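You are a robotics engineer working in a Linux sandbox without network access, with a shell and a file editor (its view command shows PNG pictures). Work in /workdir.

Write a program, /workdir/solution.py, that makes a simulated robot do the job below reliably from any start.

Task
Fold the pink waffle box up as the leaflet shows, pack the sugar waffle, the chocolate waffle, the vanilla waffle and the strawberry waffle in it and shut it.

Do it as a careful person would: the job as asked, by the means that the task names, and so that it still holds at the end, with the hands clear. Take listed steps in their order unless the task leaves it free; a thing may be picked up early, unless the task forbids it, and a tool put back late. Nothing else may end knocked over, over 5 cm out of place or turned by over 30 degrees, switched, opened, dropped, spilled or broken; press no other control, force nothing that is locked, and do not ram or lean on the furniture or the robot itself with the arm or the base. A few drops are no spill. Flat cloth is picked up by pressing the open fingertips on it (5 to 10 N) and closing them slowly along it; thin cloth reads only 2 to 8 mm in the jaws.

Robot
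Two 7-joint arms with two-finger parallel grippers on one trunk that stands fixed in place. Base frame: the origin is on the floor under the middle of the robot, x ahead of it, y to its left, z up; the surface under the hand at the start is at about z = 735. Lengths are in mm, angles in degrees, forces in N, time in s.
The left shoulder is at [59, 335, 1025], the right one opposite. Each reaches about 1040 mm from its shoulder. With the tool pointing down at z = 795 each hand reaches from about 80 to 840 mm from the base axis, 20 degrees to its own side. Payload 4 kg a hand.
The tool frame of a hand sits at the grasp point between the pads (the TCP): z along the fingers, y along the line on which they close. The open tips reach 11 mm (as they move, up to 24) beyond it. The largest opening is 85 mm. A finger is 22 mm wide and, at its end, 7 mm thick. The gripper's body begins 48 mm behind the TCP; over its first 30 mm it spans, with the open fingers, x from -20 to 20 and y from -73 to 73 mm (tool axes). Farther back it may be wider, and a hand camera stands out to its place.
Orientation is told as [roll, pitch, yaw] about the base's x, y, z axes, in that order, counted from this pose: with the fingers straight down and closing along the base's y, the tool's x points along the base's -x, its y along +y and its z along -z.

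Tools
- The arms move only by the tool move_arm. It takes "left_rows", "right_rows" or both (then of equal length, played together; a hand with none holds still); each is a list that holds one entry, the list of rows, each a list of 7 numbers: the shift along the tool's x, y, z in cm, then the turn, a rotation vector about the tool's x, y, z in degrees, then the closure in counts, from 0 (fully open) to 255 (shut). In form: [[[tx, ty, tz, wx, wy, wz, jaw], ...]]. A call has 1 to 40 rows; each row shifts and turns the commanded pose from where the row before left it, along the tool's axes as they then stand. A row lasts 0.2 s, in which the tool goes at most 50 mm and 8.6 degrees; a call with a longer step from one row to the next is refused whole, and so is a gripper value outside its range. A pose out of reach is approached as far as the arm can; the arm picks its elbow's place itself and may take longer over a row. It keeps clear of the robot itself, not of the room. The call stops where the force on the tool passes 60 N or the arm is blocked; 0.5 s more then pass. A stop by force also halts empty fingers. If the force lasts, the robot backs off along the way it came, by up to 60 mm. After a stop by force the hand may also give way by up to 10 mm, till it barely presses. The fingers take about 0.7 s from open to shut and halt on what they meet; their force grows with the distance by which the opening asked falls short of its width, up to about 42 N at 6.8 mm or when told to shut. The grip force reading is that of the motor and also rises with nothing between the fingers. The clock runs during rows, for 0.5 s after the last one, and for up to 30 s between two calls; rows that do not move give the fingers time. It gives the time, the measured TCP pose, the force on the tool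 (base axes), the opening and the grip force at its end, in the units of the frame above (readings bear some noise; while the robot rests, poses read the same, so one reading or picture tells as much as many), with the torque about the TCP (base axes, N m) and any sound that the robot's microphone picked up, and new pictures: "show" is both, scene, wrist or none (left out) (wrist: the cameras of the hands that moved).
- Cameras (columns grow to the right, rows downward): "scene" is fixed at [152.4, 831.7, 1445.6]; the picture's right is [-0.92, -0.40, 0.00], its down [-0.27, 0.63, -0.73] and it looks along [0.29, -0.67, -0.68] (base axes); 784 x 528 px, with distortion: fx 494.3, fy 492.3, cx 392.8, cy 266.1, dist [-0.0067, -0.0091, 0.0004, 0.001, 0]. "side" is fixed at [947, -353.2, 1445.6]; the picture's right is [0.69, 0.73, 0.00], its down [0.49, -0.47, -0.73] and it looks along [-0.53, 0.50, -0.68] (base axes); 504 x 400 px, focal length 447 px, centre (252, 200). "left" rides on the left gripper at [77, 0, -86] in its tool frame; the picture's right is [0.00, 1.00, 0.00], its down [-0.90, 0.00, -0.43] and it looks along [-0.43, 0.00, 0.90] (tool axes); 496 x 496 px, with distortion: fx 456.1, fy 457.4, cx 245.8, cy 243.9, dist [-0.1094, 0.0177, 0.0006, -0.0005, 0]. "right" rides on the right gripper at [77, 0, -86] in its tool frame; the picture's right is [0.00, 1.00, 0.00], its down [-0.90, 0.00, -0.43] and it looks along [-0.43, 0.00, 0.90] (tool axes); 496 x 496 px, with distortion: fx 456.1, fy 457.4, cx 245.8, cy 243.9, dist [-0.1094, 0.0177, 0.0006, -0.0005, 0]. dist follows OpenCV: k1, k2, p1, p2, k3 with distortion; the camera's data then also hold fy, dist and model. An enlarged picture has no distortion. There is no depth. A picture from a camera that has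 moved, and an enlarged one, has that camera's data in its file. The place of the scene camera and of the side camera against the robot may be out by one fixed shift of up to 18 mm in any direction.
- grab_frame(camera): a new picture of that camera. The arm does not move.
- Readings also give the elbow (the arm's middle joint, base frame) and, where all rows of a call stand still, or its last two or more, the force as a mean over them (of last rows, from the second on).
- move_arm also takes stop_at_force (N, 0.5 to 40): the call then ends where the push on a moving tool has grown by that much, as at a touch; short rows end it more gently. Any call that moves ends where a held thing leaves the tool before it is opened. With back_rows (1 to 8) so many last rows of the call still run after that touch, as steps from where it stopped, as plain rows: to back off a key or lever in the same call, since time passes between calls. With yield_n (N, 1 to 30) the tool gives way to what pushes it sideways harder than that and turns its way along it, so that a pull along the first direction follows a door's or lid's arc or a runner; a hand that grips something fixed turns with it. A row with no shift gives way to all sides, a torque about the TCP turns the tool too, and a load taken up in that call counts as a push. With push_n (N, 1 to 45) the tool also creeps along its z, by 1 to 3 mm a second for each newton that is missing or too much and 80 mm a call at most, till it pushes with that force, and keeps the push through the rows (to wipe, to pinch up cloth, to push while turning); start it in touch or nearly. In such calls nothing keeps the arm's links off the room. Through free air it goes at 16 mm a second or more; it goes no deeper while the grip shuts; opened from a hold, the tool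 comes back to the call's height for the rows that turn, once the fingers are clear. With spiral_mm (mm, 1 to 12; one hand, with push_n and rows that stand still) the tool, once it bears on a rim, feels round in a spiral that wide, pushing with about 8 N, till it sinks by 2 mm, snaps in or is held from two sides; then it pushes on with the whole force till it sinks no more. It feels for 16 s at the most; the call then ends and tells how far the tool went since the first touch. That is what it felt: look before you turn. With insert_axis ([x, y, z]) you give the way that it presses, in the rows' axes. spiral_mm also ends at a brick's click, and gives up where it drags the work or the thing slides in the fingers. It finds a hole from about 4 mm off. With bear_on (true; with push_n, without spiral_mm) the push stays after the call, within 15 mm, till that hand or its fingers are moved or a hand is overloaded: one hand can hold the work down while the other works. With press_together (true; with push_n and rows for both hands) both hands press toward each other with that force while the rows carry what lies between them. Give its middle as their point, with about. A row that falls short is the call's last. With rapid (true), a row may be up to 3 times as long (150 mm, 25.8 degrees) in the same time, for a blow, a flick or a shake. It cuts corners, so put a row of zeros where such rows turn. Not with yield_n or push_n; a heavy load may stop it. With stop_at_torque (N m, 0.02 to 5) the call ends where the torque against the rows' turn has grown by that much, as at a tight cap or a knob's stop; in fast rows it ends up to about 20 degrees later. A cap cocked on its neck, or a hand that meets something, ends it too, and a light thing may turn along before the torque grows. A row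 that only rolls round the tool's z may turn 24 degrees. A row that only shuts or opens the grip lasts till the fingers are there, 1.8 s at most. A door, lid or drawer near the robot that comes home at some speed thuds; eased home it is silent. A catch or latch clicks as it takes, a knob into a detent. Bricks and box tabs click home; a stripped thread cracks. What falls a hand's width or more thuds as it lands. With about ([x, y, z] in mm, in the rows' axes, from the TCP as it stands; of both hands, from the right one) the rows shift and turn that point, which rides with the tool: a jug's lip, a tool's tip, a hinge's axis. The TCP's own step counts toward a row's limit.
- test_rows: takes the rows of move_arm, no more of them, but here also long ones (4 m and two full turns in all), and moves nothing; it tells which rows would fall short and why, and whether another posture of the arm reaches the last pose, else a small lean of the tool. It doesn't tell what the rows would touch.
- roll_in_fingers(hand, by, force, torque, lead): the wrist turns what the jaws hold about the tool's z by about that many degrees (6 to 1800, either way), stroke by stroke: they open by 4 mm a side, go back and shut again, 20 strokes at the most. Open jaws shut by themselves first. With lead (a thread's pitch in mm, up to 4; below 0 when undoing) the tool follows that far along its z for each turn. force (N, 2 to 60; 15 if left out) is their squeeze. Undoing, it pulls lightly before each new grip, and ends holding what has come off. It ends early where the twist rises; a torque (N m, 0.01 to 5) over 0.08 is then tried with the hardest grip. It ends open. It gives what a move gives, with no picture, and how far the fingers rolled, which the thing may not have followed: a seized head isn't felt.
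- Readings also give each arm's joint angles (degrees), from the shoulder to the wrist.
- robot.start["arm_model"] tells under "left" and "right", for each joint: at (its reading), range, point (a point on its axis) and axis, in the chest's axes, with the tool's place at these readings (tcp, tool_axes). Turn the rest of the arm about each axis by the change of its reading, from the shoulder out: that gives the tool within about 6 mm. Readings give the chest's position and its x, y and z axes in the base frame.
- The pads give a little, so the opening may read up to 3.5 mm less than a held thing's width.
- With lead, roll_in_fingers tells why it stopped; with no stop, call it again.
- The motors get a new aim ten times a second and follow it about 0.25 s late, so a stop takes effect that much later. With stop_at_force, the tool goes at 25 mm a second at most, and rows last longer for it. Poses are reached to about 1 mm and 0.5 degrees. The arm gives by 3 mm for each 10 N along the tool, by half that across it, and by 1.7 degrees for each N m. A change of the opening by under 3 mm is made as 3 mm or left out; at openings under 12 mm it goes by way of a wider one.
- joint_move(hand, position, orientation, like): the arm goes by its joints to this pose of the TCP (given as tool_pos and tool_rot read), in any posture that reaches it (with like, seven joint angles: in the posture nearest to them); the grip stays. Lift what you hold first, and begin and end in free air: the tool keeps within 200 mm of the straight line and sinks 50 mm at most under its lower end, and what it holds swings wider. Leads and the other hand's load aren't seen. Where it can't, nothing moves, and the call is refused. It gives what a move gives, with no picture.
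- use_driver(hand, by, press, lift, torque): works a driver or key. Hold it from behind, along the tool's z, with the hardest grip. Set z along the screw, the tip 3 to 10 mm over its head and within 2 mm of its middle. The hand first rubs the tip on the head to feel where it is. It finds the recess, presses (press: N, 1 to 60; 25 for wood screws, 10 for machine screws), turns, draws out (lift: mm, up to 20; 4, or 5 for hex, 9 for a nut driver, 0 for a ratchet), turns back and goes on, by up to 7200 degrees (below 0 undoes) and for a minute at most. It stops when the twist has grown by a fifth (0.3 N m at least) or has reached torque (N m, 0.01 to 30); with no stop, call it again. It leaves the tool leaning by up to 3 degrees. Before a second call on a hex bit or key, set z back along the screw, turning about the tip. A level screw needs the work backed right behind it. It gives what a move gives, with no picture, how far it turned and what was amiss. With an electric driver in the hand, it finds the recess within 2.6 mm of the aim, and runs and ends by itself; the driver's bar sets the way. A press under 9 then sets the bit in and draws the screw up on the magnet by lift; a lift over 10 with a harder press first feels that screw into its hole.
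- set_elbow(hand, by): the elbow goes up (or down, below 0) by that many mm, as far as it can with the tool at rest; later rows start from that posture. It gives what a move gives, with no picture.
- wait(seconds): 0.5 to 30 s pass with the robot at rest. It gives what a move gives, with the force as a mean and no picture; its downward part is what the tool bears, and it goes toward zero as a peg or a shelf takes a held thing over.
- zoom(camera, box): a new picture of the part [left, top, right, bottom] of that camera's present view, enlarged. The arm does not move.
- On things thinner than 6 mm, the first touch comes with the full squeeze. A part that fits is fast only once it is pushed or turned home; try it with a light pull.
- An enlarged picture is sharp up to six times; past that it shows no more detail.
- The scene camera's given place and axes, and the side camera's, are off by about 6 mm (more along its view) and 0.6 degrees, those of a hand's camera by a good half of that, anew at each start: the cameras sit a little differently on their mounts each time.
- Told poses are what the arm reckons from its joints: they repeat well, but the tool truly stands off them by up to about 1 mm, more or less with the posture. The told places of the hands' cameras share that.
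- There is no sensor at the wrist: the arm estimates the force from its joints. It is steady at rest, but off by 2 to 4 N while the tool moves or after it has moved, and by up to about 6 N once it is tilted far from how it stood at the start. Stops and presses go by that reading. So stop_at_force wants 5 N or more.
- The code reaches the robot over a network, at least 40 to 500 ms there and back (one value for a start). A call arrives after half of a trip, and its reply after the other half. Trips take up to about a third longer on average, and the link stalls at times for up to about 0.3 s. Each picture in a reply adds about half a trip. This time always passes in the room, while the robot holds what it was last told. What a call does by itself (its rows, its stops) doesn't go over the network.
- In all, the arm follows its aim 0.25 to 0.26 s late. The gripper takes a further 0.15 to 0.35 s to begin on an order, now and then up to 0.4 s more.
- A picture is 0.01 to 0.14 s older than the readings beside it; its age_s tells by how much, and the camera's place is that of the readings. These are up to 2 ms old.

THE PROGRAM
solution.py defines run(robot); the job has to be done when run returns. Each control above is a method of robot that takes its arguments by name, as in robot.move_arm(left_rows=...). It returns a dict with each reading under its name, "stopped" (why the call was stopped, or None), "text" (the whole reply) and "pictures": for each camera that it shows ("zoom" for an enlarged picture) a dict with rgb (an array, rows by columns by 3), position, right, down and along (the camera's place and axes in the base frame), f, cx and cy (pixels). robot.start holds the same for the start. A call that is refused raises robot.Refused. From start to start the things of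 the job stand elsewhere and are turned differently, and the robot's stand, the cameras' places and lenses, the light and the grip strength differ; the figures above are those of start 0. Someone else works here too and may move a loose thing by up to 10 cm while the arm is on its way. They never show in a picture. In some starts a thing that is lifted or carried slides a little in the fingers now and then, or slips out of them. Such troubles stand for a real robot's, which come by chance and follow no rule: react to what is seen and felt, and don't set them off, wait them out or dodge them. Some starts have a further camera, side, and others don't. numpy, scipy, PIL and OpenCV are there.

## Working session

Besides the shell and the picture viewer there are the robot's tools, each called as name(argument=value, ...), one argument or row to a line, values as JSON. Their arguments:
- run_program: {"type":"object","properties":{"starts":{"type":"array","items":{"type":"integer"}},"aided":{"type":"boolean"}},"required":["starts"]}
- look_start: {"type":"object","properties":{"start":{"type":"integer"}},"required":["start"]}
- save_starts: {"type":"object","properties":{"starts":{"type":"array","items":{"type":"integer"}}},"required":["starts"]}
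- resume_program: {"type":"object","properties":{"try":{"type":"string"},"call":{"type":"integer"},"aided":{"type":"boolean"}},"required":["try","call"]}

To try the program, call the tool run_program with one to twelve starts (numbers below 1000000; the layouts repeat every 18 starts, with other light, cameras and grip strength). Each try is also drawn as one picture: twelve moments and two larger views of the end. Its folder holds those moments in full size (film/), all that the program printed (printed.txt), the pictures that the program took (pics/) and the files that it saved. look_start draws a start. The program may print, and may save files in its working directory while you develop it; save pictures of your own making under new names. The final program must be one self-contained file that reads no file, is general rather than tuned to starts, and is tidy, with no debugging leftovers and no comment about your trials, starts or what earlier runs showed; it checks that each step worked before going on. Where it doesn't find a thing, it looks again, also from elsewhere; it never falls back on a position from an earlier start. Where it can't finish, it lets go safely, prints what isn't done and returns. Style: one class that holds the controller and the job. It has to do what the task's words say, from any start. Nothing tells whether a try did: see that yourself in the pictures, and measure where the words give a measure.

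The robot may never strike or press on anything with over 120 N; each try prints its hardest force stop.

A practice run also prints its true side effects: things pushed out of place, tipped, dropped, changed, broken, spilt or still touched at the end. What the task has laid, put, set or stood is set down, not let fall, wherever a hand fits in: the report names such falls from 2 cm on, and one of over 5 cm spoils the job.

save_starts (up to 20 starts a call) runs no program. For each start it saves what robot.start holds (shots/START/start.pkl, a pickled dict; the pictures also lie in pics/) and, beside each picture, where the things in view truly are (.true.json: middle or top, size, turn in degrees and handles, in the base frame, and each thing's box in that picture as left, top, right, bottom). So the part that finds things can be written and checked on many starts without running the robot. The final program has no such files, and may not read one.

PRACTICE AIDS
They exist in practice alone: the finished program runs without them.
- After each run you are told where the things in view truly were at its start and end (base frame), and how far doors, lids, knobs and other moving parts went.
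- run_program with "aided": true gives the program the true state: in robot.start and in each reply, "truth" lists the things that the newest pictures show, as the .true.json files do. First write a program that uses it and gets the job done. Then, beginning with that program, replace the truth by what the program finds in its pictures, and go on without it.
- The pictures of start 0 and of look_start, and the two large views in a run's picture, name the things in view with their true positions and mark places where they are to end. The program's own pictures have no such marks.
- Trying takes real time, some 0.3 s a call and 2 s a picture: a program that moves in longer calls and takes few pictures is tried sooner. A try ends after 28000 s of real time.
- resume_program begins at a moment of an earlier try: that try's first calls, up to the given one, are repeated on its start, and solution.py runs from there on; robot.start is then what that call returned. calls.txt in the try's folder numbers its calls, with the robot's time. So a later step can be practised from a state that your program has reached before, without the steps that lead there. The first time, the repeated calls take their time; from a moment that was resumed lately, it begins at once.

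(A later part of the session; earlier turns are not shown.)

run_program(
  starts=[2025,2026,2027,2028,2029,2030,2031,2032,2033],
  aided=true,
)

```text
start 2025: the program ran to its end; ended at 762 s after 490 calls; force stops 0; side effects: none; picture: runs/060_start2025/film.png
truly, at the start (base frame, mm): pink waffle box middle [389.0, 276.0, 736.0], turned -5.0 degrees; sugar waffle middle [453.0, -195.0, 749.0], turned -25.0 degrees; pink waffle box inside top [389.0, 277.0, 737.0], turned -5.0 degrees; chocolate waffle middle [487.0, -127.0, 749.0], turned -30.0 degrees; vanilla waffle middle [351.0, -143.0, 749.0], turned -28.0 degrees; strawberry waffle middle [385.0, -75.0, 749.0], turned -24.0 degrees; pink waffle box right side middle [519.0, 264.0, 736.0], turned to 0.0 degrees (shut 90.0, open 0.0); pink waffle box right front ear middle [509.0, 152.0, 736.0], turned to -0.0 degrees (shut 90.0, open 0.0); pink waffle box front wall middle [379.0, 166.0, 736.0], turned to -0.0 degrees (shut 90.0, open 0.0); waffle box leaflet middle [737.0, 289.0, 868.0], turned -95.0 degrees; waffle tray middle [419.0, -135.0, 741.0], turned -117.0 degrees; pink waffle box wall top middle [376.0, 139.0, 736.0], turned to -0.0 degrees (shut 90.0, open 0.0); pink waffle box right back ear middle [529.0, 373.0, 736.0], turned to 0.0 degrees (shut 90.0, open 0.0); pink waffle box inner wall middle [374.0, 113.0, 736.0], turned to -0.0 degrees (shut 90.0, open 0.0); pink waffle box back wall middle [400.0, 385.0, 736.0], turned to -0.0 degrees (shut 90.0, open 0.0); pink waffle box left side middle [259.0, 288.0, 736.0], turned to 0.0 degrees (shut 90.0, open 0.0)
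truly, at the end (base frame, mm): pink waffle box inside top [482.0, 111.0, 737.0], turned -3.0 degrees; pink waffle box wall top middle [478.0, 27.0, 785.0], turned to 83.2 degrees (shut 90.0, open 0.0); pink waffle box front wall middle [478.0, 24.0, 761.0], turned to 89.5 degrees (shut 90.0, open 0.0); pink waffle box inner wall middle [478.0, 30.0, 762.0], turned to 95.9 degrees (shut 90.0, open 0.0); pink waffle box lid flap middle [478.0, 34.0, 759.0], turned to 85.5 degrees (shut 90.0, open 0.0); pink waffle box lid middle [482.0, 116.0, 782.0], turned to 94.3 degrees (shut 90.0, open 0.0); pink waffle box right lid wing middle [584.0, 108.0, 763.0], turned to 89.3 degrees (shut 90.0, open 0.0); pink waffle box left lid wing middle [380.0, 118.0, 763.0], turned to 89.9 degrees (shut 90.0, open 0.0); pink waffle box right side middle [588.0, 104.0, 761.0], turned to 90.3 degrees (shut 90.0, open 0.0); pink waffle box left side middle [376.0, 115.0, 761.0], turned to 89.5 degrees (shut 90.0, open 0.0); pink waffle box back wall middle [486.0, 196.0, 761.0], turned to 87.5 degrees (shut 90.0, open 0.0); waffle tray middle [419.0, -135.0, 741.0], turned -117.0 degrees; waffle box leaflet middle [737.0, 289.0, 868.0], turned -95.0 degrees
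truly, parts that move: pink waffle box right side turns from 90 (shut) to 0 (open) degrees: 0 at the start, 0 to 138.7 on the way, 90.3 at the end; pink waffle box right front ear turns from 90 (shut) to 0 (open) degrees: -0 at the start, -5.9 to 148.1 on the way, 89.6 at the end; pink waffle box front wall turns from 90 (shut) to 0 (open) degrees: -0 at the start, -0 to 90.5 on the way, 89.5 at the end; pink waffle box wall top turns from 90 (shut) to 0 (open) degrees: -0 at the start, -0 to 99.7 on the way, 83.2 at the end; pink waffle box right back ear turns from 90 (shut) to 0 (open) degrees: 0 at the start, -5.9 to 146.4 on the way, 89.5 at the end; pink waffle box inner wall turns from 90 (shut) to 0 (open) degrees: -0 at the start, -0 to 108.1 on the way, 95.9 at the end; pink waffle box back wall turns from 90 (shut) to 0 (open) degrees: -0 at the start, -0 to 90.7 on the way, 87.5 at the end; pink waffle box left side turns from 90 (shut) to 0 (open) degrees: 0 at the start, 0 to 140.2 on the way, 89.5 at the end
ALL DONE, clicks 2

start 2026: the program ran to its end; ended at 976 s after 471 calls; force stops 0; side effects: waffle chocolate broken; picture: runs/060_start2026/film.png
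truly, at the start (base frame, mm): pink waffle box middle [434.0, 232.0, 736.0], turned 28.0 degrees; sugar waffle middle [489.0, -58.0, 749.0], turned 106.0 degrees; pink waffle box inside top [433.0, 234.0, 737.0], turned 28.0 degrees; chocolate waffle middle [416.0, -76.0, 749.0], turned 101.0 degrees; vanilla waffle middle [516.0, -168.0, 749.0], turned 103.0 degrees; strawberry waffle middle [443.0, -186.0, 749.0], turned 107.0 degrees; pink waffle box front wall middle [486.0, 136.0, 736.0], turned to -0.0 degrees (shut 90.0, open 0.0); pink waffle box right side middle [549.0, 295.0, 736.0], turned to 0.0 degrees (shut 90.0, open 0.0); pink waffle box wall top middle [499.0, 112.0, 736.0], turned to -0.0 degrees (shut 90.0, open 0.0); pink waffle box right front ear middle [602.0, 196.0, 736.0], turned to -0.0 degrees (shut 90.0, open 0.0); pink waffle box inner wall middle [512.0, 88.0, 736.0], turned to -0.0 degrees (shut 90.0, open 0.0); waffle tray middle [466.0, -122.0, 741.0], turned 14.0 degrees; pink waffle box back wall middle [382.0, 329.0, 736.0], turned to -0.0 degrees (shut 90.0, open 0.0); pink waffle box right back ear middle [497.0, 391.0, 736.0], turned to 0.0 degrees (shut 90.0, open 0.0); pink waffle box left side middle [319.0, 170.0, 736.0], turned to 0.0 degrees (shut 90.0, open 0.0); pink waffle box left front ear middle [372.0, 72.0, 736.0], turned to -0.0 degrees (shut 90.0, open 0.0)
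truly, at the end (base frame, mm): pink waffle box inside top [458.0, 142.0, 737.0], turned -1.0 degrees; pink waffle box wall top middle [458.0, 58.0, 785.0], turned to 83.7 degrees (shut 90.0, open 0.0); pink waffle box front wall middle [458.0, 55.0, 761.0], turned to 89.4 degrees (shut 90.0, open 0.0); pink waffle box inner wall middle [458.0, 61.0, 762.0], turned to 95.4 degrees (shut 90.0, open 0.0); pink waffle box lid flap middle [458.0, 65.0, 758.0], turned to 85.1 degrees (shut 90.0, open 0.0); pink waffle box lid middle [458.0, 147.0, 782.0], turned to 94.7 degrees (shut 90.0, open 0.0); pink waffle box left lid wing middle [356.0, 145.0, 762.0], turned to 90.7 degrees (shut 90.0, open 0.0); pink waffle box right lid wing middle [561.0, 143.0, 762.0], turned to 88.2 degrees (shut 90.0, open 0.0); pink waffle box left side middle [352.0, 142.0, 761.0], turned to 89.6 degrees (shut 90.0, open 0.0); pink waffle box back wall middle [459.0, 227.0, 761.0], turned to 87.6 degrees (shut 90.0, open 0.0); pink waffle box right side middle [564.0, 140.0, 761.0], turned to 90.2 degrees (shut 90.0, open 0.0); waffle tray middle [466.0, -122.0, 741.0], turned 14.0 degrees; waffle box leaflet middle [782.0, 196.0, 868.0], turned -92.0 degrees
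truly, parts that move: pink waffle box front wall turns from 90 (shut) to 0 (open) degrees: -0 at the start, -0 to 90.3 on the way, 89.4 at the end; pink waffle box right side turns from 90 (shut) to 0 (open) degrees: 0 at the start, 0 to 139.7 on the way, 90.2 at the end; pink waffle box wall top turns from 90 (shut) to 0 (open) degrees: -0 at the start, -0 to 98.5 on the way, 83.7 at the end; pink waffle box right front ear turns from 90 (shut) to 0 (open) degrees: -0 at the start, -8 to 145.8 on the way, 89.6 at the end; pink waffle box inner wall turns from 90 (shut) to 0 (open) degrees: -0 at the start, -0 to 107.9 on the way, 95.4 at the end; pink waffle box back wall turns from 90 (shut) to 0 (open) degrees: -0 at the start, -0.3 to 90.8 on the way, 87.6 at the end; pink waffle box right back ear turns from 90 (shut) to 0 (open) degrees: 0 at the start, -7.9 to 147.5 on the way, 89.5 at the end; pink waffle box left side turns from 90 (shut) to 0 (open) degrees: 0 at the start, 0 to 139.6 on the way, 89.6 at the end
ALL DONE, clicks 2

start 2027: the program ran to its end; ended at 758 s after 471 calls; force stops 0; side effects: none; picture: runs/060_start2027/film.png
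truly, at the start (base frame, mm): pink waffle box middle [405.0, 115.0, 736.0], turned 18.0 degrees; sugar waffle middle [406.0, -247.0, 749.0], turned 75.0 degrees; pink waffle box inside top [404.0, 116.0, 737.0], turned 18.0 degrees; chocolate waffle middle [334.0, -225.0, 749.0], turned 70.0 degrees; vanilla waffle middle [373.0, -356.0, 749.0], turned 72.0 degrees; strawberry waffle middle [300.0, -334.0, 749.0], turned 76.0 degrees; pink waffle box front wall middle [440.0, 10.0, 736.0], turned to -0.0 degrees (shut 90.0, open 0.0); pink waffle box wall top middle [448.0, -15.0, 736.0], turned to -0.0 degrees (shut 90.0, open 0.0); pink waffle box inner wall middle [456.0, -41.0, 736.0], turned to -0.0 degrees (shut 90.0, open 0.0); pink waffle box right front ear middle [564.0, 50.0, 736.0], turned to -0.0 degrees (shut 90.0, open 0.0); pink waffle box right side middle [529.0, 156.0, 736.0], turned to 0.0 degrees (shut 90.0, open 0.0); pink waffle box left front ear middle [316.0, -32.0, 736.0], turned to -0.0 degrees (shut 90.0, open 0.0); pink waffle box left side middle [281.0, 74.0, 736.0], turned to 0.0 degrees (shut 90.0, open 0.0); waffle box leaflet middle [731.0, -22.0, 868.0], turned -93.0 degrees; pink waffle box back wall middle [370.0, 219.0, 736.0], turned to -0.0 degrees (shut 90.0, open 0.0); pink waffle box right back ear middle [494.0, 260.0, 736.0], turned to 0.0 degrees (shut 90.0, open 0.0)
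truly, at the end (base frame, mm): pink waffle box middle [488.0, 49.0, 736.0], turned 0.0 degrees; pink waffle box inside top [488.0, 50.0, 737.0], turned 0.0 degrees; pink waffle box wall top middle [489.0, -34.0, 785.0], turned to 84.0 degrees (shut 90.0, open 0.0); pink waffle box front wall middle [489.0, -37.0, 761.0], turned to 89.4 degrees (shut 90.0, open 0.0); pink waffle box inner wall middle [489.0, -31.0, 762.0], turned to 95.2 degrees (shut 90.0, open 0.0); pink waffle box lid flap middle [489.0, -27.0, 758.0], turned to 85.1 degrees (shut 90.0, open 0.0); pink waffle box lid middle [488.0, 55.0, 782.0], turned to 94.7 degrees (shut 90.0, open 0.0); pink waffle box left lid wing middle [386.0, 52.0, 762.0], turned to 89.9 degrees (shut 90.0, open 0.0); pink waffle box right lid wing middle [591.0, 53.0, 762.0], turned to 89.7 degrees (shut 90.0, open 0.0); pink waffle box left side middle [382.0, 48.0, 761.0], turned to 89.6 degrees (shut 90.0, open 0.0); pink waffle box right side middle [594.0, 49.0, 761.0], turned to 90.3 degrees (shut 90.0, open 0.0); pink waffle box back wall middle [488.0, 135.0, 761.0], turned to 87.6 degrees (shut 90.0, open 0.0); waffle box leaflet middle [731.0, -22.0, 868.0], turned -93.0 degrees; waffle tray middle [353.0, -290.0, 741.0], turned -17.0 degrees
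truly, parts that move: pink waffle box front wall turns from 90 (shut) to 0 (open) degrees: -0 at the start, -0 to 90.5 on the way, 89.4 at the end; pink waffle box wall top turns from 90 (shut) to 0 (open) degrees: -0 at the start, -0 to 98.2 on the way, 84 at the end; pink waffle box inner wall turns from 90 (shut) to 0 (open) degrees: -0 at the start, -0 to 106.9 on the way, 95.2 at the end; pink waffle box right front ear turns from 90 (shut) to 0 (open) degrees: -0 at the start, -6.3 to 144.9 on the way, 89.6 at the end; pink waffle box right side turns from 90 (shut) to 0 (open) degrees: 0 at the start, 0 to 138.9 on the way, 90.3 at the end; pink waffle box left front ear turns from 90 (shut) to 0 (open) degrees: -0 at the start, -9.7 to 147.7 on the way, 89.6 at the end; pink waffle box left side turns from 90 (shut) to 0 (open) degrees: 0 at the start, 0 to 140.5 on the way, 89.6 at the end; pink waffle box back wall turns from 90 (shut) to 0 (open) degrees: -0 at the start, -0 to 90.9 on the way, 87.6 at the end
ALL DONE, clicks 2

start 2028: the program ran to its end; ended at 714 s after 445 calls; force stops 0; side effects: none; picture: runs/060_start2028/film.png
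truly, at the start (base frame, mm): pink waffle box middle [400.0, 214.0, 736.0], turned -14.0 degrees; sugar waffle middle [505.0, -126.0, 749.0], turned 74.0 degrees; pink waffle box inside top [401.0, 215.0, 737.0], turned -14.0 degrees; chocolate waffle middle [433.0, -103.0, 749.0], turned 69.0 degrees; vanilla waffle middle [470.0, -234.0, 749.0], turned 71.0 degrees; strawberry waffle middle [398.0, -211.0, 749.0], turned 75.0 degrees; pink waffle box right side middle [527.0, 182.0, 736.0], turned to 0.0 degrees (shut 90.0, open 0.0); waffle tray middle [452.0, -168.0, 741.0], turned -18.0 degrees; pink waffle box right front ear middle [500.0, 74.0, 736.0], turned to -0.0 degrees (shut 90.0, open 0.0); pink waffle box right back ear middle [553.0, 288.0, 736.0], turned to 0.0 degrees (shut 90.0, open 0.0); pink waffle box front wall middle [374.0, 107.0, 736.0], turned to -0.0 degrees (shut 90.0, open 0.0); pink waffle box wall top middle [367.0, 80.0, 736.0], turned to -0.0 degrees (shut 90.0, open 0.0); pink waffle box back wall middle [427.0, 320.0, 736.0], turned to -0.0 degrees (shut 90.0, open 0.0); pink waffle box inner wall middle [361.0, 55.0, 736.0], turned to -0.0 degrees (shut 90.0, open 0.0); waffle box leaflet middle [794.0, 257.0, 868.0], turned -83.0 degrees; pink waffle box right lid wing middle [571.0, 397.0, 736.0], turned to 0.0 degrees (shut 90.0, open 0.0)
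truly, at the end (base frame, mm): pink waffle box inside top [482.0, 94.0, 737.0], turned -2.0 degrees; pink waffle box wall top middle [479.0, 9.0, 785.0], turned to 83.6 degrees (shut 90.0, open 0.0); pink waffle box front wall middle [479.0, 6.0, 761.0], turned to 89.4 degrees (shut 90.0, open 0.0); pink waffle box inner wall middle [480.0, 12.0, 762.0], turned to 95.5 degrees (shut 90.0, open 0.0); pink waffle box lid flap middle [480.0, 17.0, 758.0], turned to 85.1 degrees (shut 90.0, open 0.0); pink waffle box lid middle [482.0, 98.0, 782.0], turned to 94.7 degrees (shut 90.0, open 0.0); pink waffle box left lid wing middle [380.0, 99.0, 762.0], turned to 90.0 degrees (shut 90.0, open 0.0); pink waffle box back wall middle [485.0, 179.0, 761.0], turned to 87.6 degrees (shut 90.0, open 0.0); pink waffle box left side middle [376.0, 96.0, 761.0], turned to 89.6 degrees (shut 90.0, open 0.0); pink waffle box right lid wing middle [584.0, 93.0, 762.0], turned to 90.1 degrees (shut 90.0, open 0.0); pink waffle box right side middle [588.0, 89.0, 761.0], turned to 90.0 degrees (shut 90.0, open 0.0); waffle tray middle [452.0, -168.0, 741.0], turned -18.0 degrees; pink waffle box left back ear middle [405.0, 178.0, 761.0], turned to 89.5 degrees (shut 90.0, open 0.0); waffle box leaflet middle [794.0, 257.0, 868.0], turned -83.0 degrees
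truly, parts that move: pink waffle box right side turns from 90 (shut) to 0 (open) degrees: 0 at the start, 0 to 139.5 on the way, 90 at the end; pink waffle box right front ear turns from 90 (shut) to 0 (open) degrees: -0 at the start, -7.6 to 145.6 on the way, 89.6 at the end; pink waffle box right back ear turns from 90 (shut) to 0 (open) degrees: 0 at the start, -7.5 to 147.3 on the way, 89.4 at the end; pink waffle box front wall turns from 90 (shut) to 0 (open) degrees: -0 at the start, -0 to 90.7 on the way, 89.4 at the end; pink waffle box wall top turns from 90 (shut) to 0 (open) degrees: -0 at the start, -0 to 99.7 on the way, 83.6 at the end; pink waffle box back wall turns from 90 (shut) to 0 (open) degrees: -0 at the start, -0 to 90.9 on the way, 87.6 at the end; pink waffle box inner wall turns from 90 (shut) to 0 (open) degrees: -0 at the start, -0 to 107.5 on the way, 95.5 at the end; pink waffle box right lid wing turns from 90 (shut) to 0 (open) degrees: 0 at the start, 0 to 153.7 on the way, 90.1 at the end
ALL DONE, clicks 2

start 2029: the program ran to its end; ended at 858 s after 446 calls; force stops 0; side effects: none; picture: runs/060_start2029/film.png
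truly, at the start (base frame, mm): pink waffle box middle [428.0, 208.0, 736.0], turned 12.0 degrees; sugar waffle middle [447.0, -195.0, 749.0], turned -66.0 degrees; pink waffle box inside top [428.0, 209.0, 737.0], turned 12.0 degrees; chocolate waffle middle [517.0, -167.0, 749.0], turned -71.0 degrees; vanilla waffle middle [405.0, -89.0, 749.0], turned -69.0 degrees; strawberry waffle middle [475.0, -61.0, 749.0], turned -65.0 degrees; pink waffle box right front ear middle [579.0, 125.0, 736.0], turned to -0.0 degrees (shut 90.0, open 0.0); pink waffle box right side middle [556.0, 235.0, 736.0], turned to 0.0 degrees (shut 90.0, open 0.0); pink waffle box front wall middle [451.0, 100.0, 736.0], turned to -0.0 degrees (shut 90.0, open 0.0); pink waffle box wall top middle [457.0, 74.0, 736.0], turned to -0.0 degrees (shut 90.0, open 0.0); pink waffle box inner wall middle [462.0, 48.0, 736.0], turned to -0.0 degrees (shut 90.0, open 0.0); waffle tray middle [461.0, -128.0, 741.0], turned -158.0 degrees; pink waffle box right back ear middle [533.0, 342.0, 736.0], turned to 0.0 degrees (shut 90.0, open 0.0); waffle box leaflet middle [786.0, 79.0, 868.0], turned -86.0 degrees; pink waffle box back wall middle [406.0, 316.0, 736.0], turned to -0.0 degrees (shut 90.0, open 0.0); pink waffle box left front ear middle [324.0, 72.0, 736.0], turned to -0.0 degrees (shut 90.0, open 0.0)
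truly, at the end (base frame, mm): pink waffle box inside top [472.0, 132.0, 737.0], turned -3.0 degrees; pink waffle box wall top middle [468.0, 47.0, 785.0], turned to 83.2 degrees (shut 90.0, open 0.0); pink waffle box front wall middle [468.0, 45.0, 761.0], turned to 89.5 degrees (shut 90.0, open 0.0); pink waffle box inner wall middle [469.0, 51.0, 762.0], turned to 95.9 degrees (shut 90.0, open 0.0); pink waffle box lid flap middle [469.0, 55.0, 758.0], turned to 85.1 degrees (shut 90.0, open 0.0); pink waffle box lid middle [472.0, 137.0, 782.0], turned to 94.7 degrees (shut 90.0, open 0.0); pink waffle box right lid wing middle [575.0, 129.0, 762.0], turned to 89.9 degrees (shut 90.0, open 0.0); pink waffle box left lid wing middle [370.0, 139.0, 762.0], turned to 90.4 degrees (shut 90.0, open 0.0); pink waffle box right side middle [578.0, 126.0, 761.0], turned to 89.8 degrees (shut 90.0, open 0.0); pink waffle box left side middle [366.0, 135.0, 761.0], turned to 89.6 degrees (shut 90.0, open 0.0); pink waffle box back wall middle [476.0, 217.0, 761.0], turned to 87.6 degrees (shut 90.0, open 0.0); waffle tray middle [461.0, -128.0, 741.0], turned -158.0 degrees; waffle box leaflet middle [786.0, 79.0, 868.0], turned -86.0 degrees
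truly, parts that move: pink waffle box right front ear turns from 90 (shut) to 0 (open) degrees: -0 at the start, -6.9 to 146.3 on the way, 89.6 at the end; pink waffle box right side turns from 90 (shut) to 0 (open) degrees: 0 at the start, 0 to 139.1 on the way, 89.8 at the end; pink waffle box front wall turns from 90 (shut) to 0 (open) degrees: -0 at the start, -0 to 90.7 on the way, 89.5 at the end; pink waffle box wall top turns from 90 (shut) to 0 (open) degrees: -0 at the start, -0 to 98.4 on the way, 83.2 at the end; pink waffle box inner wall turns from 90 (shut) to 0 (open) degrees: -0 at the start, -0 to 107.2 on the way, 95.9 at the end; pink waffle box right back ear turns from 90 (shut) to 0 (open) degrees: 0 at the start, -6.9 to 149.9 on the way, 89.4 at the end; pink waffle box back wall turns from 90 (shut) to 0 (open) degrees: -0 at the start, -0 to 90.7 on the way, 87.6 at the end; pink waffle box left front ear turns from 90 (shut) to 0 (open) degrees: -0 at the start, -8.2 to 146.6 on the way, 89.6 at the end
ALL DONE, clicks 2

start 2030: the program ran to its end; ended at 752 s after 461 calls; force stops 0; side effects: none; picture: runs/060_start2030/film.png
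truly, at the start (base frame, mm): pink waffle box middle [423.0, 200.0, 736.0], turned -26.0 degrees; sugar waffle middle [478.0, -133.0, 749.0], turned 70.0 degrees; pink waffle box inside top [424.0, 202.0, 737.0], turned -26.0 degrees; chocolate waffle middle [408.0, -105.0, 749.0], turned 65.0 degrees; vanilla waffle middle [435.0, -239.0, 749.0], turned 67.0 degrees; strawberry waffle middle [365.0, -210.0, 749.0], turned 71.0 degrees; pink waffle box right back ear middle [588.0, 243.0, 736.0], turned to 0.0 degrees (shut 90.0, open 0.0); pink waffle box back wall middle [471.0, 300.0, 736.0], turned to -0.0 degrees (shut 90.0, open 0.0); pink waffle box right lid wing middle [627.0, 345.0, 736.0], turned to 0.0 degrees (shut 90.0, open 0.0); pink waffle box lid middle [517.0, 395.0, 736.0], turned to 0.0 degrees (shut 90.0, open 0.0); pink waffle box right side middle [541.0, 144.0, 736.0], turned to 0.0 degrees (shut 90.0, open 0.0); waffle tray middle [422.0, -172.0, 741.0], turned -22.0 degrees; waffle box leaflet middle [783.0, 145.0, 868.0], turned -79.0 degrees; pink waffle box lid flap middle [560.0, 486.0, 736.0], turned to 0.0 degrees (shut 90.0, open 0.0); pink waffle box left back ear middle [353.0, 355.0, 736.0], turned to 0.0 degrees (shut 90.0, open 0.0); pink waffle box left lid wing middle [409.0, 450.0, 736.0], turned to 0.0 degrees (shut 90.0, open 0.0)
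truly, at the end (base frame, mm): pink waffle box inside top [493.0, 91.0, 737.0], turned 1.0 degrees; pink waffle box wall top middle [493.0, 7.0, 785.0], turned to 83.3 degrees (shut 90.0, open 0.0); pink waffle box front wall middle [493.0, 4.0, 761.0], turned to 89.5 degrees (shut 90.0, open 0.0); pink waffle box inner wall middle [493.0, 10.0, 762.0], turned to 95.8 degrees (shut 90.0, open 0.0); pink waffle box lid flap middle [493.0, 14.0, 758.0], turned to 85.1 degrees (shut 90.0, open 0.0); pink waffle box lid middle [492.0, 96.0, 782.0], turned to 94.7 degrees (shut 90.0, open 0.0); pink waffle box right lid wing middle [595.0, 94.0, 762.0], turned to 88.8 degrees (shut 90.0, open 0.0); pink waffle box left lid wing middle [391.0, 93.0, 762.0], turned to 91.1 degrees (shut 90.0, open 0.0); pink waffle box right side middle [599.0, 91.0, 761.0], turned to 90.3 degrees (shut 90.0, open 0.0); pink waffle box back wall middle [492.0, 176.0, 761.0], turned to 87.6 degrees (shut 90.0, open 0.0); pink waffle box left side middle [386.0, 89.0, 761.0], turned to 89.6 degrees (shut 90.0, open 0.0); waffle tray middle [422.0, -172.0, 741.0], turned -22.0 degrees; waffle box leaflet middle [783.0, 145.0, 868.0], turned -79.0 degrees
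truly, parts that move: pink waffle box right back ear turns from 90 (shut) to 0 (open) degrees: 0 at the start, -7.9 to 147.1 on the way, 89.5 at the end; pink waffle box back wall turns from 90 (shut) to 0 (open) degrees: -0 at the start, -0 to 91.1 on the way, 87.6 at the end; pink waffle box right lid wing turns from 90 (shut) to 0 (open) degrees: 0 at the start, 0 to 151 on the way, 88.8 at the end; pink waffle box lid turns from 90 (shut) to 0 (open) degrees: 0 at the start, -0.8 to 94.7 on the way, 94.7 at the end; pink waffle box right side turns from 90 (shut) to 0 (open) degrees: 0 at the start, 0 to 139.6 on the way, 90.3 at the end; pink waffle box lid flap turns from 90 (shut) to 0 (open) degrees: 0 at the start, 0 to 106.8 on the way, 85.1 at the end; pink waffle box left back ear turns from 90 (shut) to 0 (open) degrees: 0 at the start, -8.8 to 148.6 on the way, 89.5 at the end; pink waffle box left lid wing turns from 90 (shut) to 0 (open) degrees: 0 at the start, 0 to 155.5 on the way, 91.1 at the end
ALL DONE, clicks 2

start 2031: the program ran to its end; ended at 722 s after 445 calls; force stops 0; side effects: none; picture: runs/060_start2031/film.png
truly, at the start (base frame, mm): pink waffle box middle [418.0, 72.0, 736.0], turned -7.0 degrees; sugar waffle middle [403.0, -232.0, 749.0], turned 115.0 degrees; pink waffle box inside top [419.0, 74.0, 737.0], turned -7.0 degrees; chocolate waffle middle [333.0, -262.0, 749.0], turned 110.0 degrees; vanilla waffle middle [448.0, -337.0, 749.0], turned 112.0 degrees; strawberry waffle middle [378.0, -367.0, 749.0], turned 116.0 degrees; pink waffle box right side middle [548.0, 56.0, 736.0], turned to 0.0 degrees (shut 90.0, open 0.0); pink waffle box right front ear middle [534.0, -55.0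, 736.0], turned to -0.0 degrees (shut 90.0, open 0.0); waffle box leaflet middle [797.0, 45.0, 868.0], turned -108.0 degrees; pink waffle box front wall middle [405.0, -37.0, 736.0], turned to -0.0 degrees (shut 90.0, open 0.0); pink waffle box right back ear middle [561.0, 165.0, 736.0], turned to 0.0 degrees (shut 90.0, open 0.0); pink waffle box wall top middle [402.0, -64.0, 736.0], turned to -0.0 degrees (shut 90.0, open 0.0); waffle tray middle [390.0, -299.0, 741.0], turned 23.0 degrees; pink waffle box inner wall middle [398.0, -90.0, 736.0], turned to -0.0 degrees (shut 90.0, open 0.0); pink waffle box back wall middle [432.0, 182.0, 736.0], turned to -0.0 degrees (shut 90.0, open 0.0); pink waffle box right lid wing middle [566.0, 275.0, 736.0], turned to 0.0 degrees (shut 90.0, open 0.0)
truly, at the end (base frame, mm): pink waffle box inside top [490.0, 50.0, 737.0], turned 0.0 degrees; pink waffle box wall top middle [490.0, -35.0, 785.0], turned to 83.9 degrees (shut 90.0, open 0.0); pink waffle box front wall middle [490.0, -37.0, 761.0], turned to 89.4 degrees (shut 90.0, open 0.0); pink waffle box inner wall middle [490.0, -31.0, 762.0], turned to 95.2 degrees (shut 90.0, open 0.0); pink waffle box lid flap middle [490.0, -27.0, 758.0], turned to 85.1 degrees (shut 90.0, open 0.0); pink waffle box lid middle [489.0, 55.0, 782.0], turned to 94.6 degrees (shut 90.0, open 0.0); pink waffle box left lid wing middle [388.0, 52.0, 762.0], turned to 91.4 degrees (shut 90.0, open 0.0); pink waffle box right lid wing middle [591.0, 53.0, 762.0], turned to 91.3 degrees (shut 90.0, open 0.0); pink waffle box left side middle [383.0, 48.0, 761.0], turned to 89.6 degrees (shut 90.0, open 0.0); pink waffle box right side middle [596.0, 49.0, 761.0], turned to 90.0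 degrees (shut 90.0, open 0.0); pink waffle box back wall middle [489.0, 135.0, 761.0], turned to 87.6 degrees (shut 90.0, open 0.0); waffle tray middle [390.0, -299.0, 741.0], turned 23.0 degrees; waffle box leaflet middle [797.0, 45.0, 868.0], turned -108.0 degrees
truly, parts that move: pink waffle box right side turns from 90 (shut) to 0 (open) degrees: 0 at the start, 0 to 139.6 on the way, 90 at the end; pink waffle box right front ear turns from 90 (shut) to 0 (open) degrees: -0 at the start, -7.8 to 146.2 on the way, 89.6 at the end; pink waffle box front wall turns from 90 (shut) to 0 (open) degrees: -0 at the start, -0 to 90.2 on the way, 89.4 at the end; pink waffle box right back ear turns from 90 (shut) to 0 (open) degrees: 0 at the start, -7.8 to 146.3 on the way, 89.4 at the end; pink waffle box wall top turns from 90 (shut) to 0 (open) degrees: -0 at the start, -0 to 99.3 on the way, 83.9 at the end; pink waffle box inner wall turns from 90 (shut) to 0 (open) degrees: -0 at the start, -0 to 107.6 on the way, 95.2 at the end; pink waffle box back wall turns from 90 (shut) to 0 (open) degrees: -0 at the start, -0 to 90.9 on the way, 87.6 at the end; pink waffle box right lid wing turns from 90 (shut) to 0 (open) degrees: 0 at the start, 0 to 155.3 on the way, 91.3 at the end
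ALL DONE, clicks 2

start 2032: the program ran to its end; ended at 794 s after 444 calls; force stops 0; side effects: none; picture: runs/060_start2032/film.png
truly, at the start (base frame, mm): pink waffle box middle [450.0, 180.0, 736.0], turned -34.0 degrees; sugar waffle middle [415.0, -139.0, 749.0], turned -167.0 degrees; pink waffle box inside top [451.0, 182.0, 737.0], turned -34.0 degrees; chocolate waffle middle [430.0, -213.0, 749.0], turned -172.0 degrees; vanilla waffle middle [527.0, -117.0, 749.0], turned -170.0 degrees; strawberry waffle middle [542.0, -191.0, 749.0], turned -166.0 degrees; waffle tray middle [478.0, -165.0, 741.0], turned 101.0 degrees; pink waffle box front wall middle [389.0, 89.0, 736.0], turned to -0.0 degrees (shut 90.0, open 0.0); pink waffle box wall top middle [373.0, 67.0, 736.0], turned to -0.0 degrees (shut 90.0, open 0.0); pink waffle box right front ear middle [496.0, 15.0, 736.0], turned to -0.0 degrees (shut 90.0, open 0.0); pink waffle box inner wall middle [359.0, 45.0, 736.0], turned to -0.0 degrees (shut 90.0, open 0.0); pink waffle box right side middle [559.0, 107.0, 736.0], turned to 0.0 degrees (shut 90.0, open 0.0); pink waffle box left front ear middle [280.0, 161.0, 736.0], turned to -0.0 degrees (shut 90.0, open 0.0); pink waffle box back wall middle [512.0, 271.0, 736.0], turned to -0.0 degrees (shut 90.0, open 0.0); pink waffle box left side middle [342.0, 254.0, 736.0], turned to 0.0 degrees (shut 90.0, open 0.0); pink waffle box right back ear middle [620.0, 198.0, 736.0], turned to 0.0 degrees (shut 90.0, open 0.0)
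truly, at the end (base frame, mm): pink waffle box inside top [491.0, 62.0, 737.0], turned 0.0 degrees; pink waffle box wall top middle [491.0, -23.0, 785.0], turned to 84.1 degrees (shut 90.0, open 0.0); pink waffle box front wall middle [491.0, -25.0, 761.0], turned to 89.4 degrees (shut 90.0, open 0.0); pink waffle box inner wall middle [491.0, -19.0, 762.0], turned to 95.0 degrees (shut 90.0, open 0.0); pink waffle box lid flap middle [491.0, -15.0, 758.0], turned to 85.1 degrees (shut 90.0, open 0.0); pink waffle box lid middle [491.0, 67.0, 782.0], turned to 94.7 degrees (shut 90.0, open 0.0); waffle tray middle [478.0, -165.0, 741.0], turned 101.0 degrees; pink waffle box left lid wing middle [388.0, 63.0, 762.0], turned to 89.7 degrees (shut 90.0, open 0.0); pink waffle box right lid wing middle [593.0, 65.0, 762.0], turned to 90.1 degrees (shut 90.0, open 0.0); pink waffle box left side middle [384.0, 60.0, 761.0], turned to 89.6 degrees (shut 90.0, open 0.0); pink waffle box right side middle [597.0, 61.0, 761.0], turned to 90.5 degrees (shut 90.0, open 0.0); pink waffle box back wall middle [490.0, 147.0, 761.0], turned to 87.6 degrees (shut 90.0, open 0.0); waffle box leaflet middle [833.0, 124.0, 868.0], turned -92.0 degrees
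truly, parts that move: pink waffle box front wall turns from 90 (shut) to 0 (open) degrees: -0 at the start, -0 to 90.6 on the way, 89.4 at the end; pink waffle box wall top turns from 90 (shut) to 0 (open) degrees: -0 at the start, -0 to 99.7 on the way, 84.1 at the end; pink waffle box right front ear turns from 90 (shut) to 0 (open) degrees: -0 at the start, -0.7 to 145.6 on the way, 89.6 at the end; pink waffle box inner wall turns from 90 (shut) to 0 (open) degrees: -0 at the start, -0 to 108.1 on the way, 95 at the end; pink waffle box right side turns from 90 (shut) to 0 (open) degrees: 0 at the start, 0 to 139 on the way, 90.5 at the end; pink waffle box left front ear turns from 90 (shut) to 0 (open) degrees: -0 at the start, -10.5 to 148.3 on the way, 89.6 at the end; pink waffle box back wall turns from 90 (shut) to 0 (open) degrees: -0 at the start, -0 to 91.1 on the way, 87.6 at the end; pink waffle box left side turns from 90 (shut) to 0 (open) degrees: 0 at the start, 0 to 140.9 on the way, 89.6 at the end
ALL DONE, clicks 2

start 2033: the program ran to its end; ended at 918 s after 461 calls; force stops 0; side effects: none; picture: runs/060_start2033/film.png
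truly, at the start (base frame, mm): pink waffle box middle [367.0, 151.0, 736.0], turned -17.0 degrees; sugar waffle middle [414.0, -273.0, 749.0], turned -31.0 degrees; pink waffle box inside top [367.0, 153.0, 737.0], turned -17.0 degrees; chocolate waffle middle [455.0, -210.0, 749.0], turned -36.0 degrees; vanilla waffle middle [318.0, -211.0, 749.0], turned -34.0 degrees; strawberry waffle middle [360.0, -147.0, 749.0], turned -30.0 degrees; waffle tray middle [387.0, -210.0, 741.0], turned -123.0 degrees; pink waffle box right side middle [492.0, 113.0, 736.0], turned to 0.0 degrees (shut 90.0, open 0.0); pink waffle box right front ear middle [459.0, 6.0, 736.0], turned to -0.0 degrees (shut 90.0, open 0.0); pink waffle box front wall middle [335.0, 46.0, 736.0], turned to -0.0 degrees (shut 90.0, open 0.0); pink waffle box wall top middle [327.0, 20.0, 736.0], turned to -0.0 degrees (shut 90.0, open 0.0); pink waffle box right back ear middle [523.0, 218.0, 736.0], turned to 0.0 degrees (shut 90.0, open 0.0); pink waffle box inner wall middle [319.0, -5.0, 736.0], turned to -0.0 degrees (shut 90.0, open 0.0); pink waffle box back wall middle [399.0, 257.0, 736.0], turned to -0.0 degrees (shut 90.0, open 0.0); waffle box leaflet middle [735.0, 184.0, 868.0], turned -79.0 degrees; pink waffle box left side middle [242.0, 189.0, 736.0], turned to 0.0 degrees (shut 90.0, open 0.0)
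truly, at the end (base frame, mm): pink waffle box middle [492.0, 53.0, 736.0], turned 0.0 degrees; pink waffle box inside top [492.0, 54.0, 737.0], turned 0.0 degrees; pink waffle box wall top middle [493.0, -30.0, 785.0], turned to 82.8 degrees (shut 90.0, open 0.0); pink waffle box front wall middle [493.0, -33.0, 761.0], turned to 89.5 degrees (shut 90.0, open 0.0); pink waffle box inner wall middle [493.0, -27.0, 762.0], turned to 96.3 degrees (shut 90.0, open 0.0); pink waffle box lid flap middle [493.0, -23.0, 758.0], turned to 85.1 degrees (shut 90.0, open 0.0); pink waffle box lid middle [492.0, 59.0, 782.0], turned to 94.7 degrees (shut 90.0, open 0.0); pink waffle box right lid wing middle [594.0, 57.0, 762.0], turned to 89.9 degrees (shut 90.0, open 0.0); pink waffle box left lid wing middle [390.0, 56.0, 762.0], turned to 90.0 degrees (shut 90.0, open 0.0); pink waffle box right side middle [598.0, 54.0, 761.0], turned to 90.5 degrees (shut 90.0, open 0.0); pink waffle box left side middle [386.0, 52.0, 761.0], turned to 89.6 degrees (shut 90.0, open 0.0); pink waffle box back wall middle [491.0, 139.0, 761.0], turned to 87.6 degrees (shut 90.0, open 0.0); waffle tray middle [387.0, -210.0, 741.0], turned -123.0 degrees; waffle box leaflet middle [735.0, 184.0, 868.0], turned -79.0 degrees
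truly, parts that move: pink waffle box right side turns from 90 (shut) to 0 (open) degrees: 0 at the start, 0 to 138.4 on the way, 90.5 at the end; pink waffle box right front ear turns from 90 (shut) to 0 (open) degrees: -0 at the start, -5.5 to 145.8 on the way, 89.6 at the end; pink waffle box front wall turns from 90 (shut) to 0 (open) degrees: -0 at the start, -0 to 90.5 on the way, 89.5 at the end; pink waffle box wall top turns from 90 (shut) to 0 (open) degrees: -0 at the start, -0 to 99 on the way, 82.8 at the end; pink waffle box right back ear turns from 90 (shut) to 0 (open) degrees: 0 at the start, -5.4 to 147.9 on the way, 89.5 at the end; pink waffle box inner wall turns from 90 (shut) to 0 (open) degrees: -0 at the start, -0 to 108.2 on the way, 96.3 at the end; pink waffle box back wall turns from 90 (shut) to 0 (open) degrees: -0 at the start, -0.1 to 91 on the way, 87.6 at the end; pink waffle box left side turns from 90 (shut) to 0 (open) degrees: 0 at the start, 0 to 138.8 on the way, 89.6 at the end
ALL DONE, clicks 2
```

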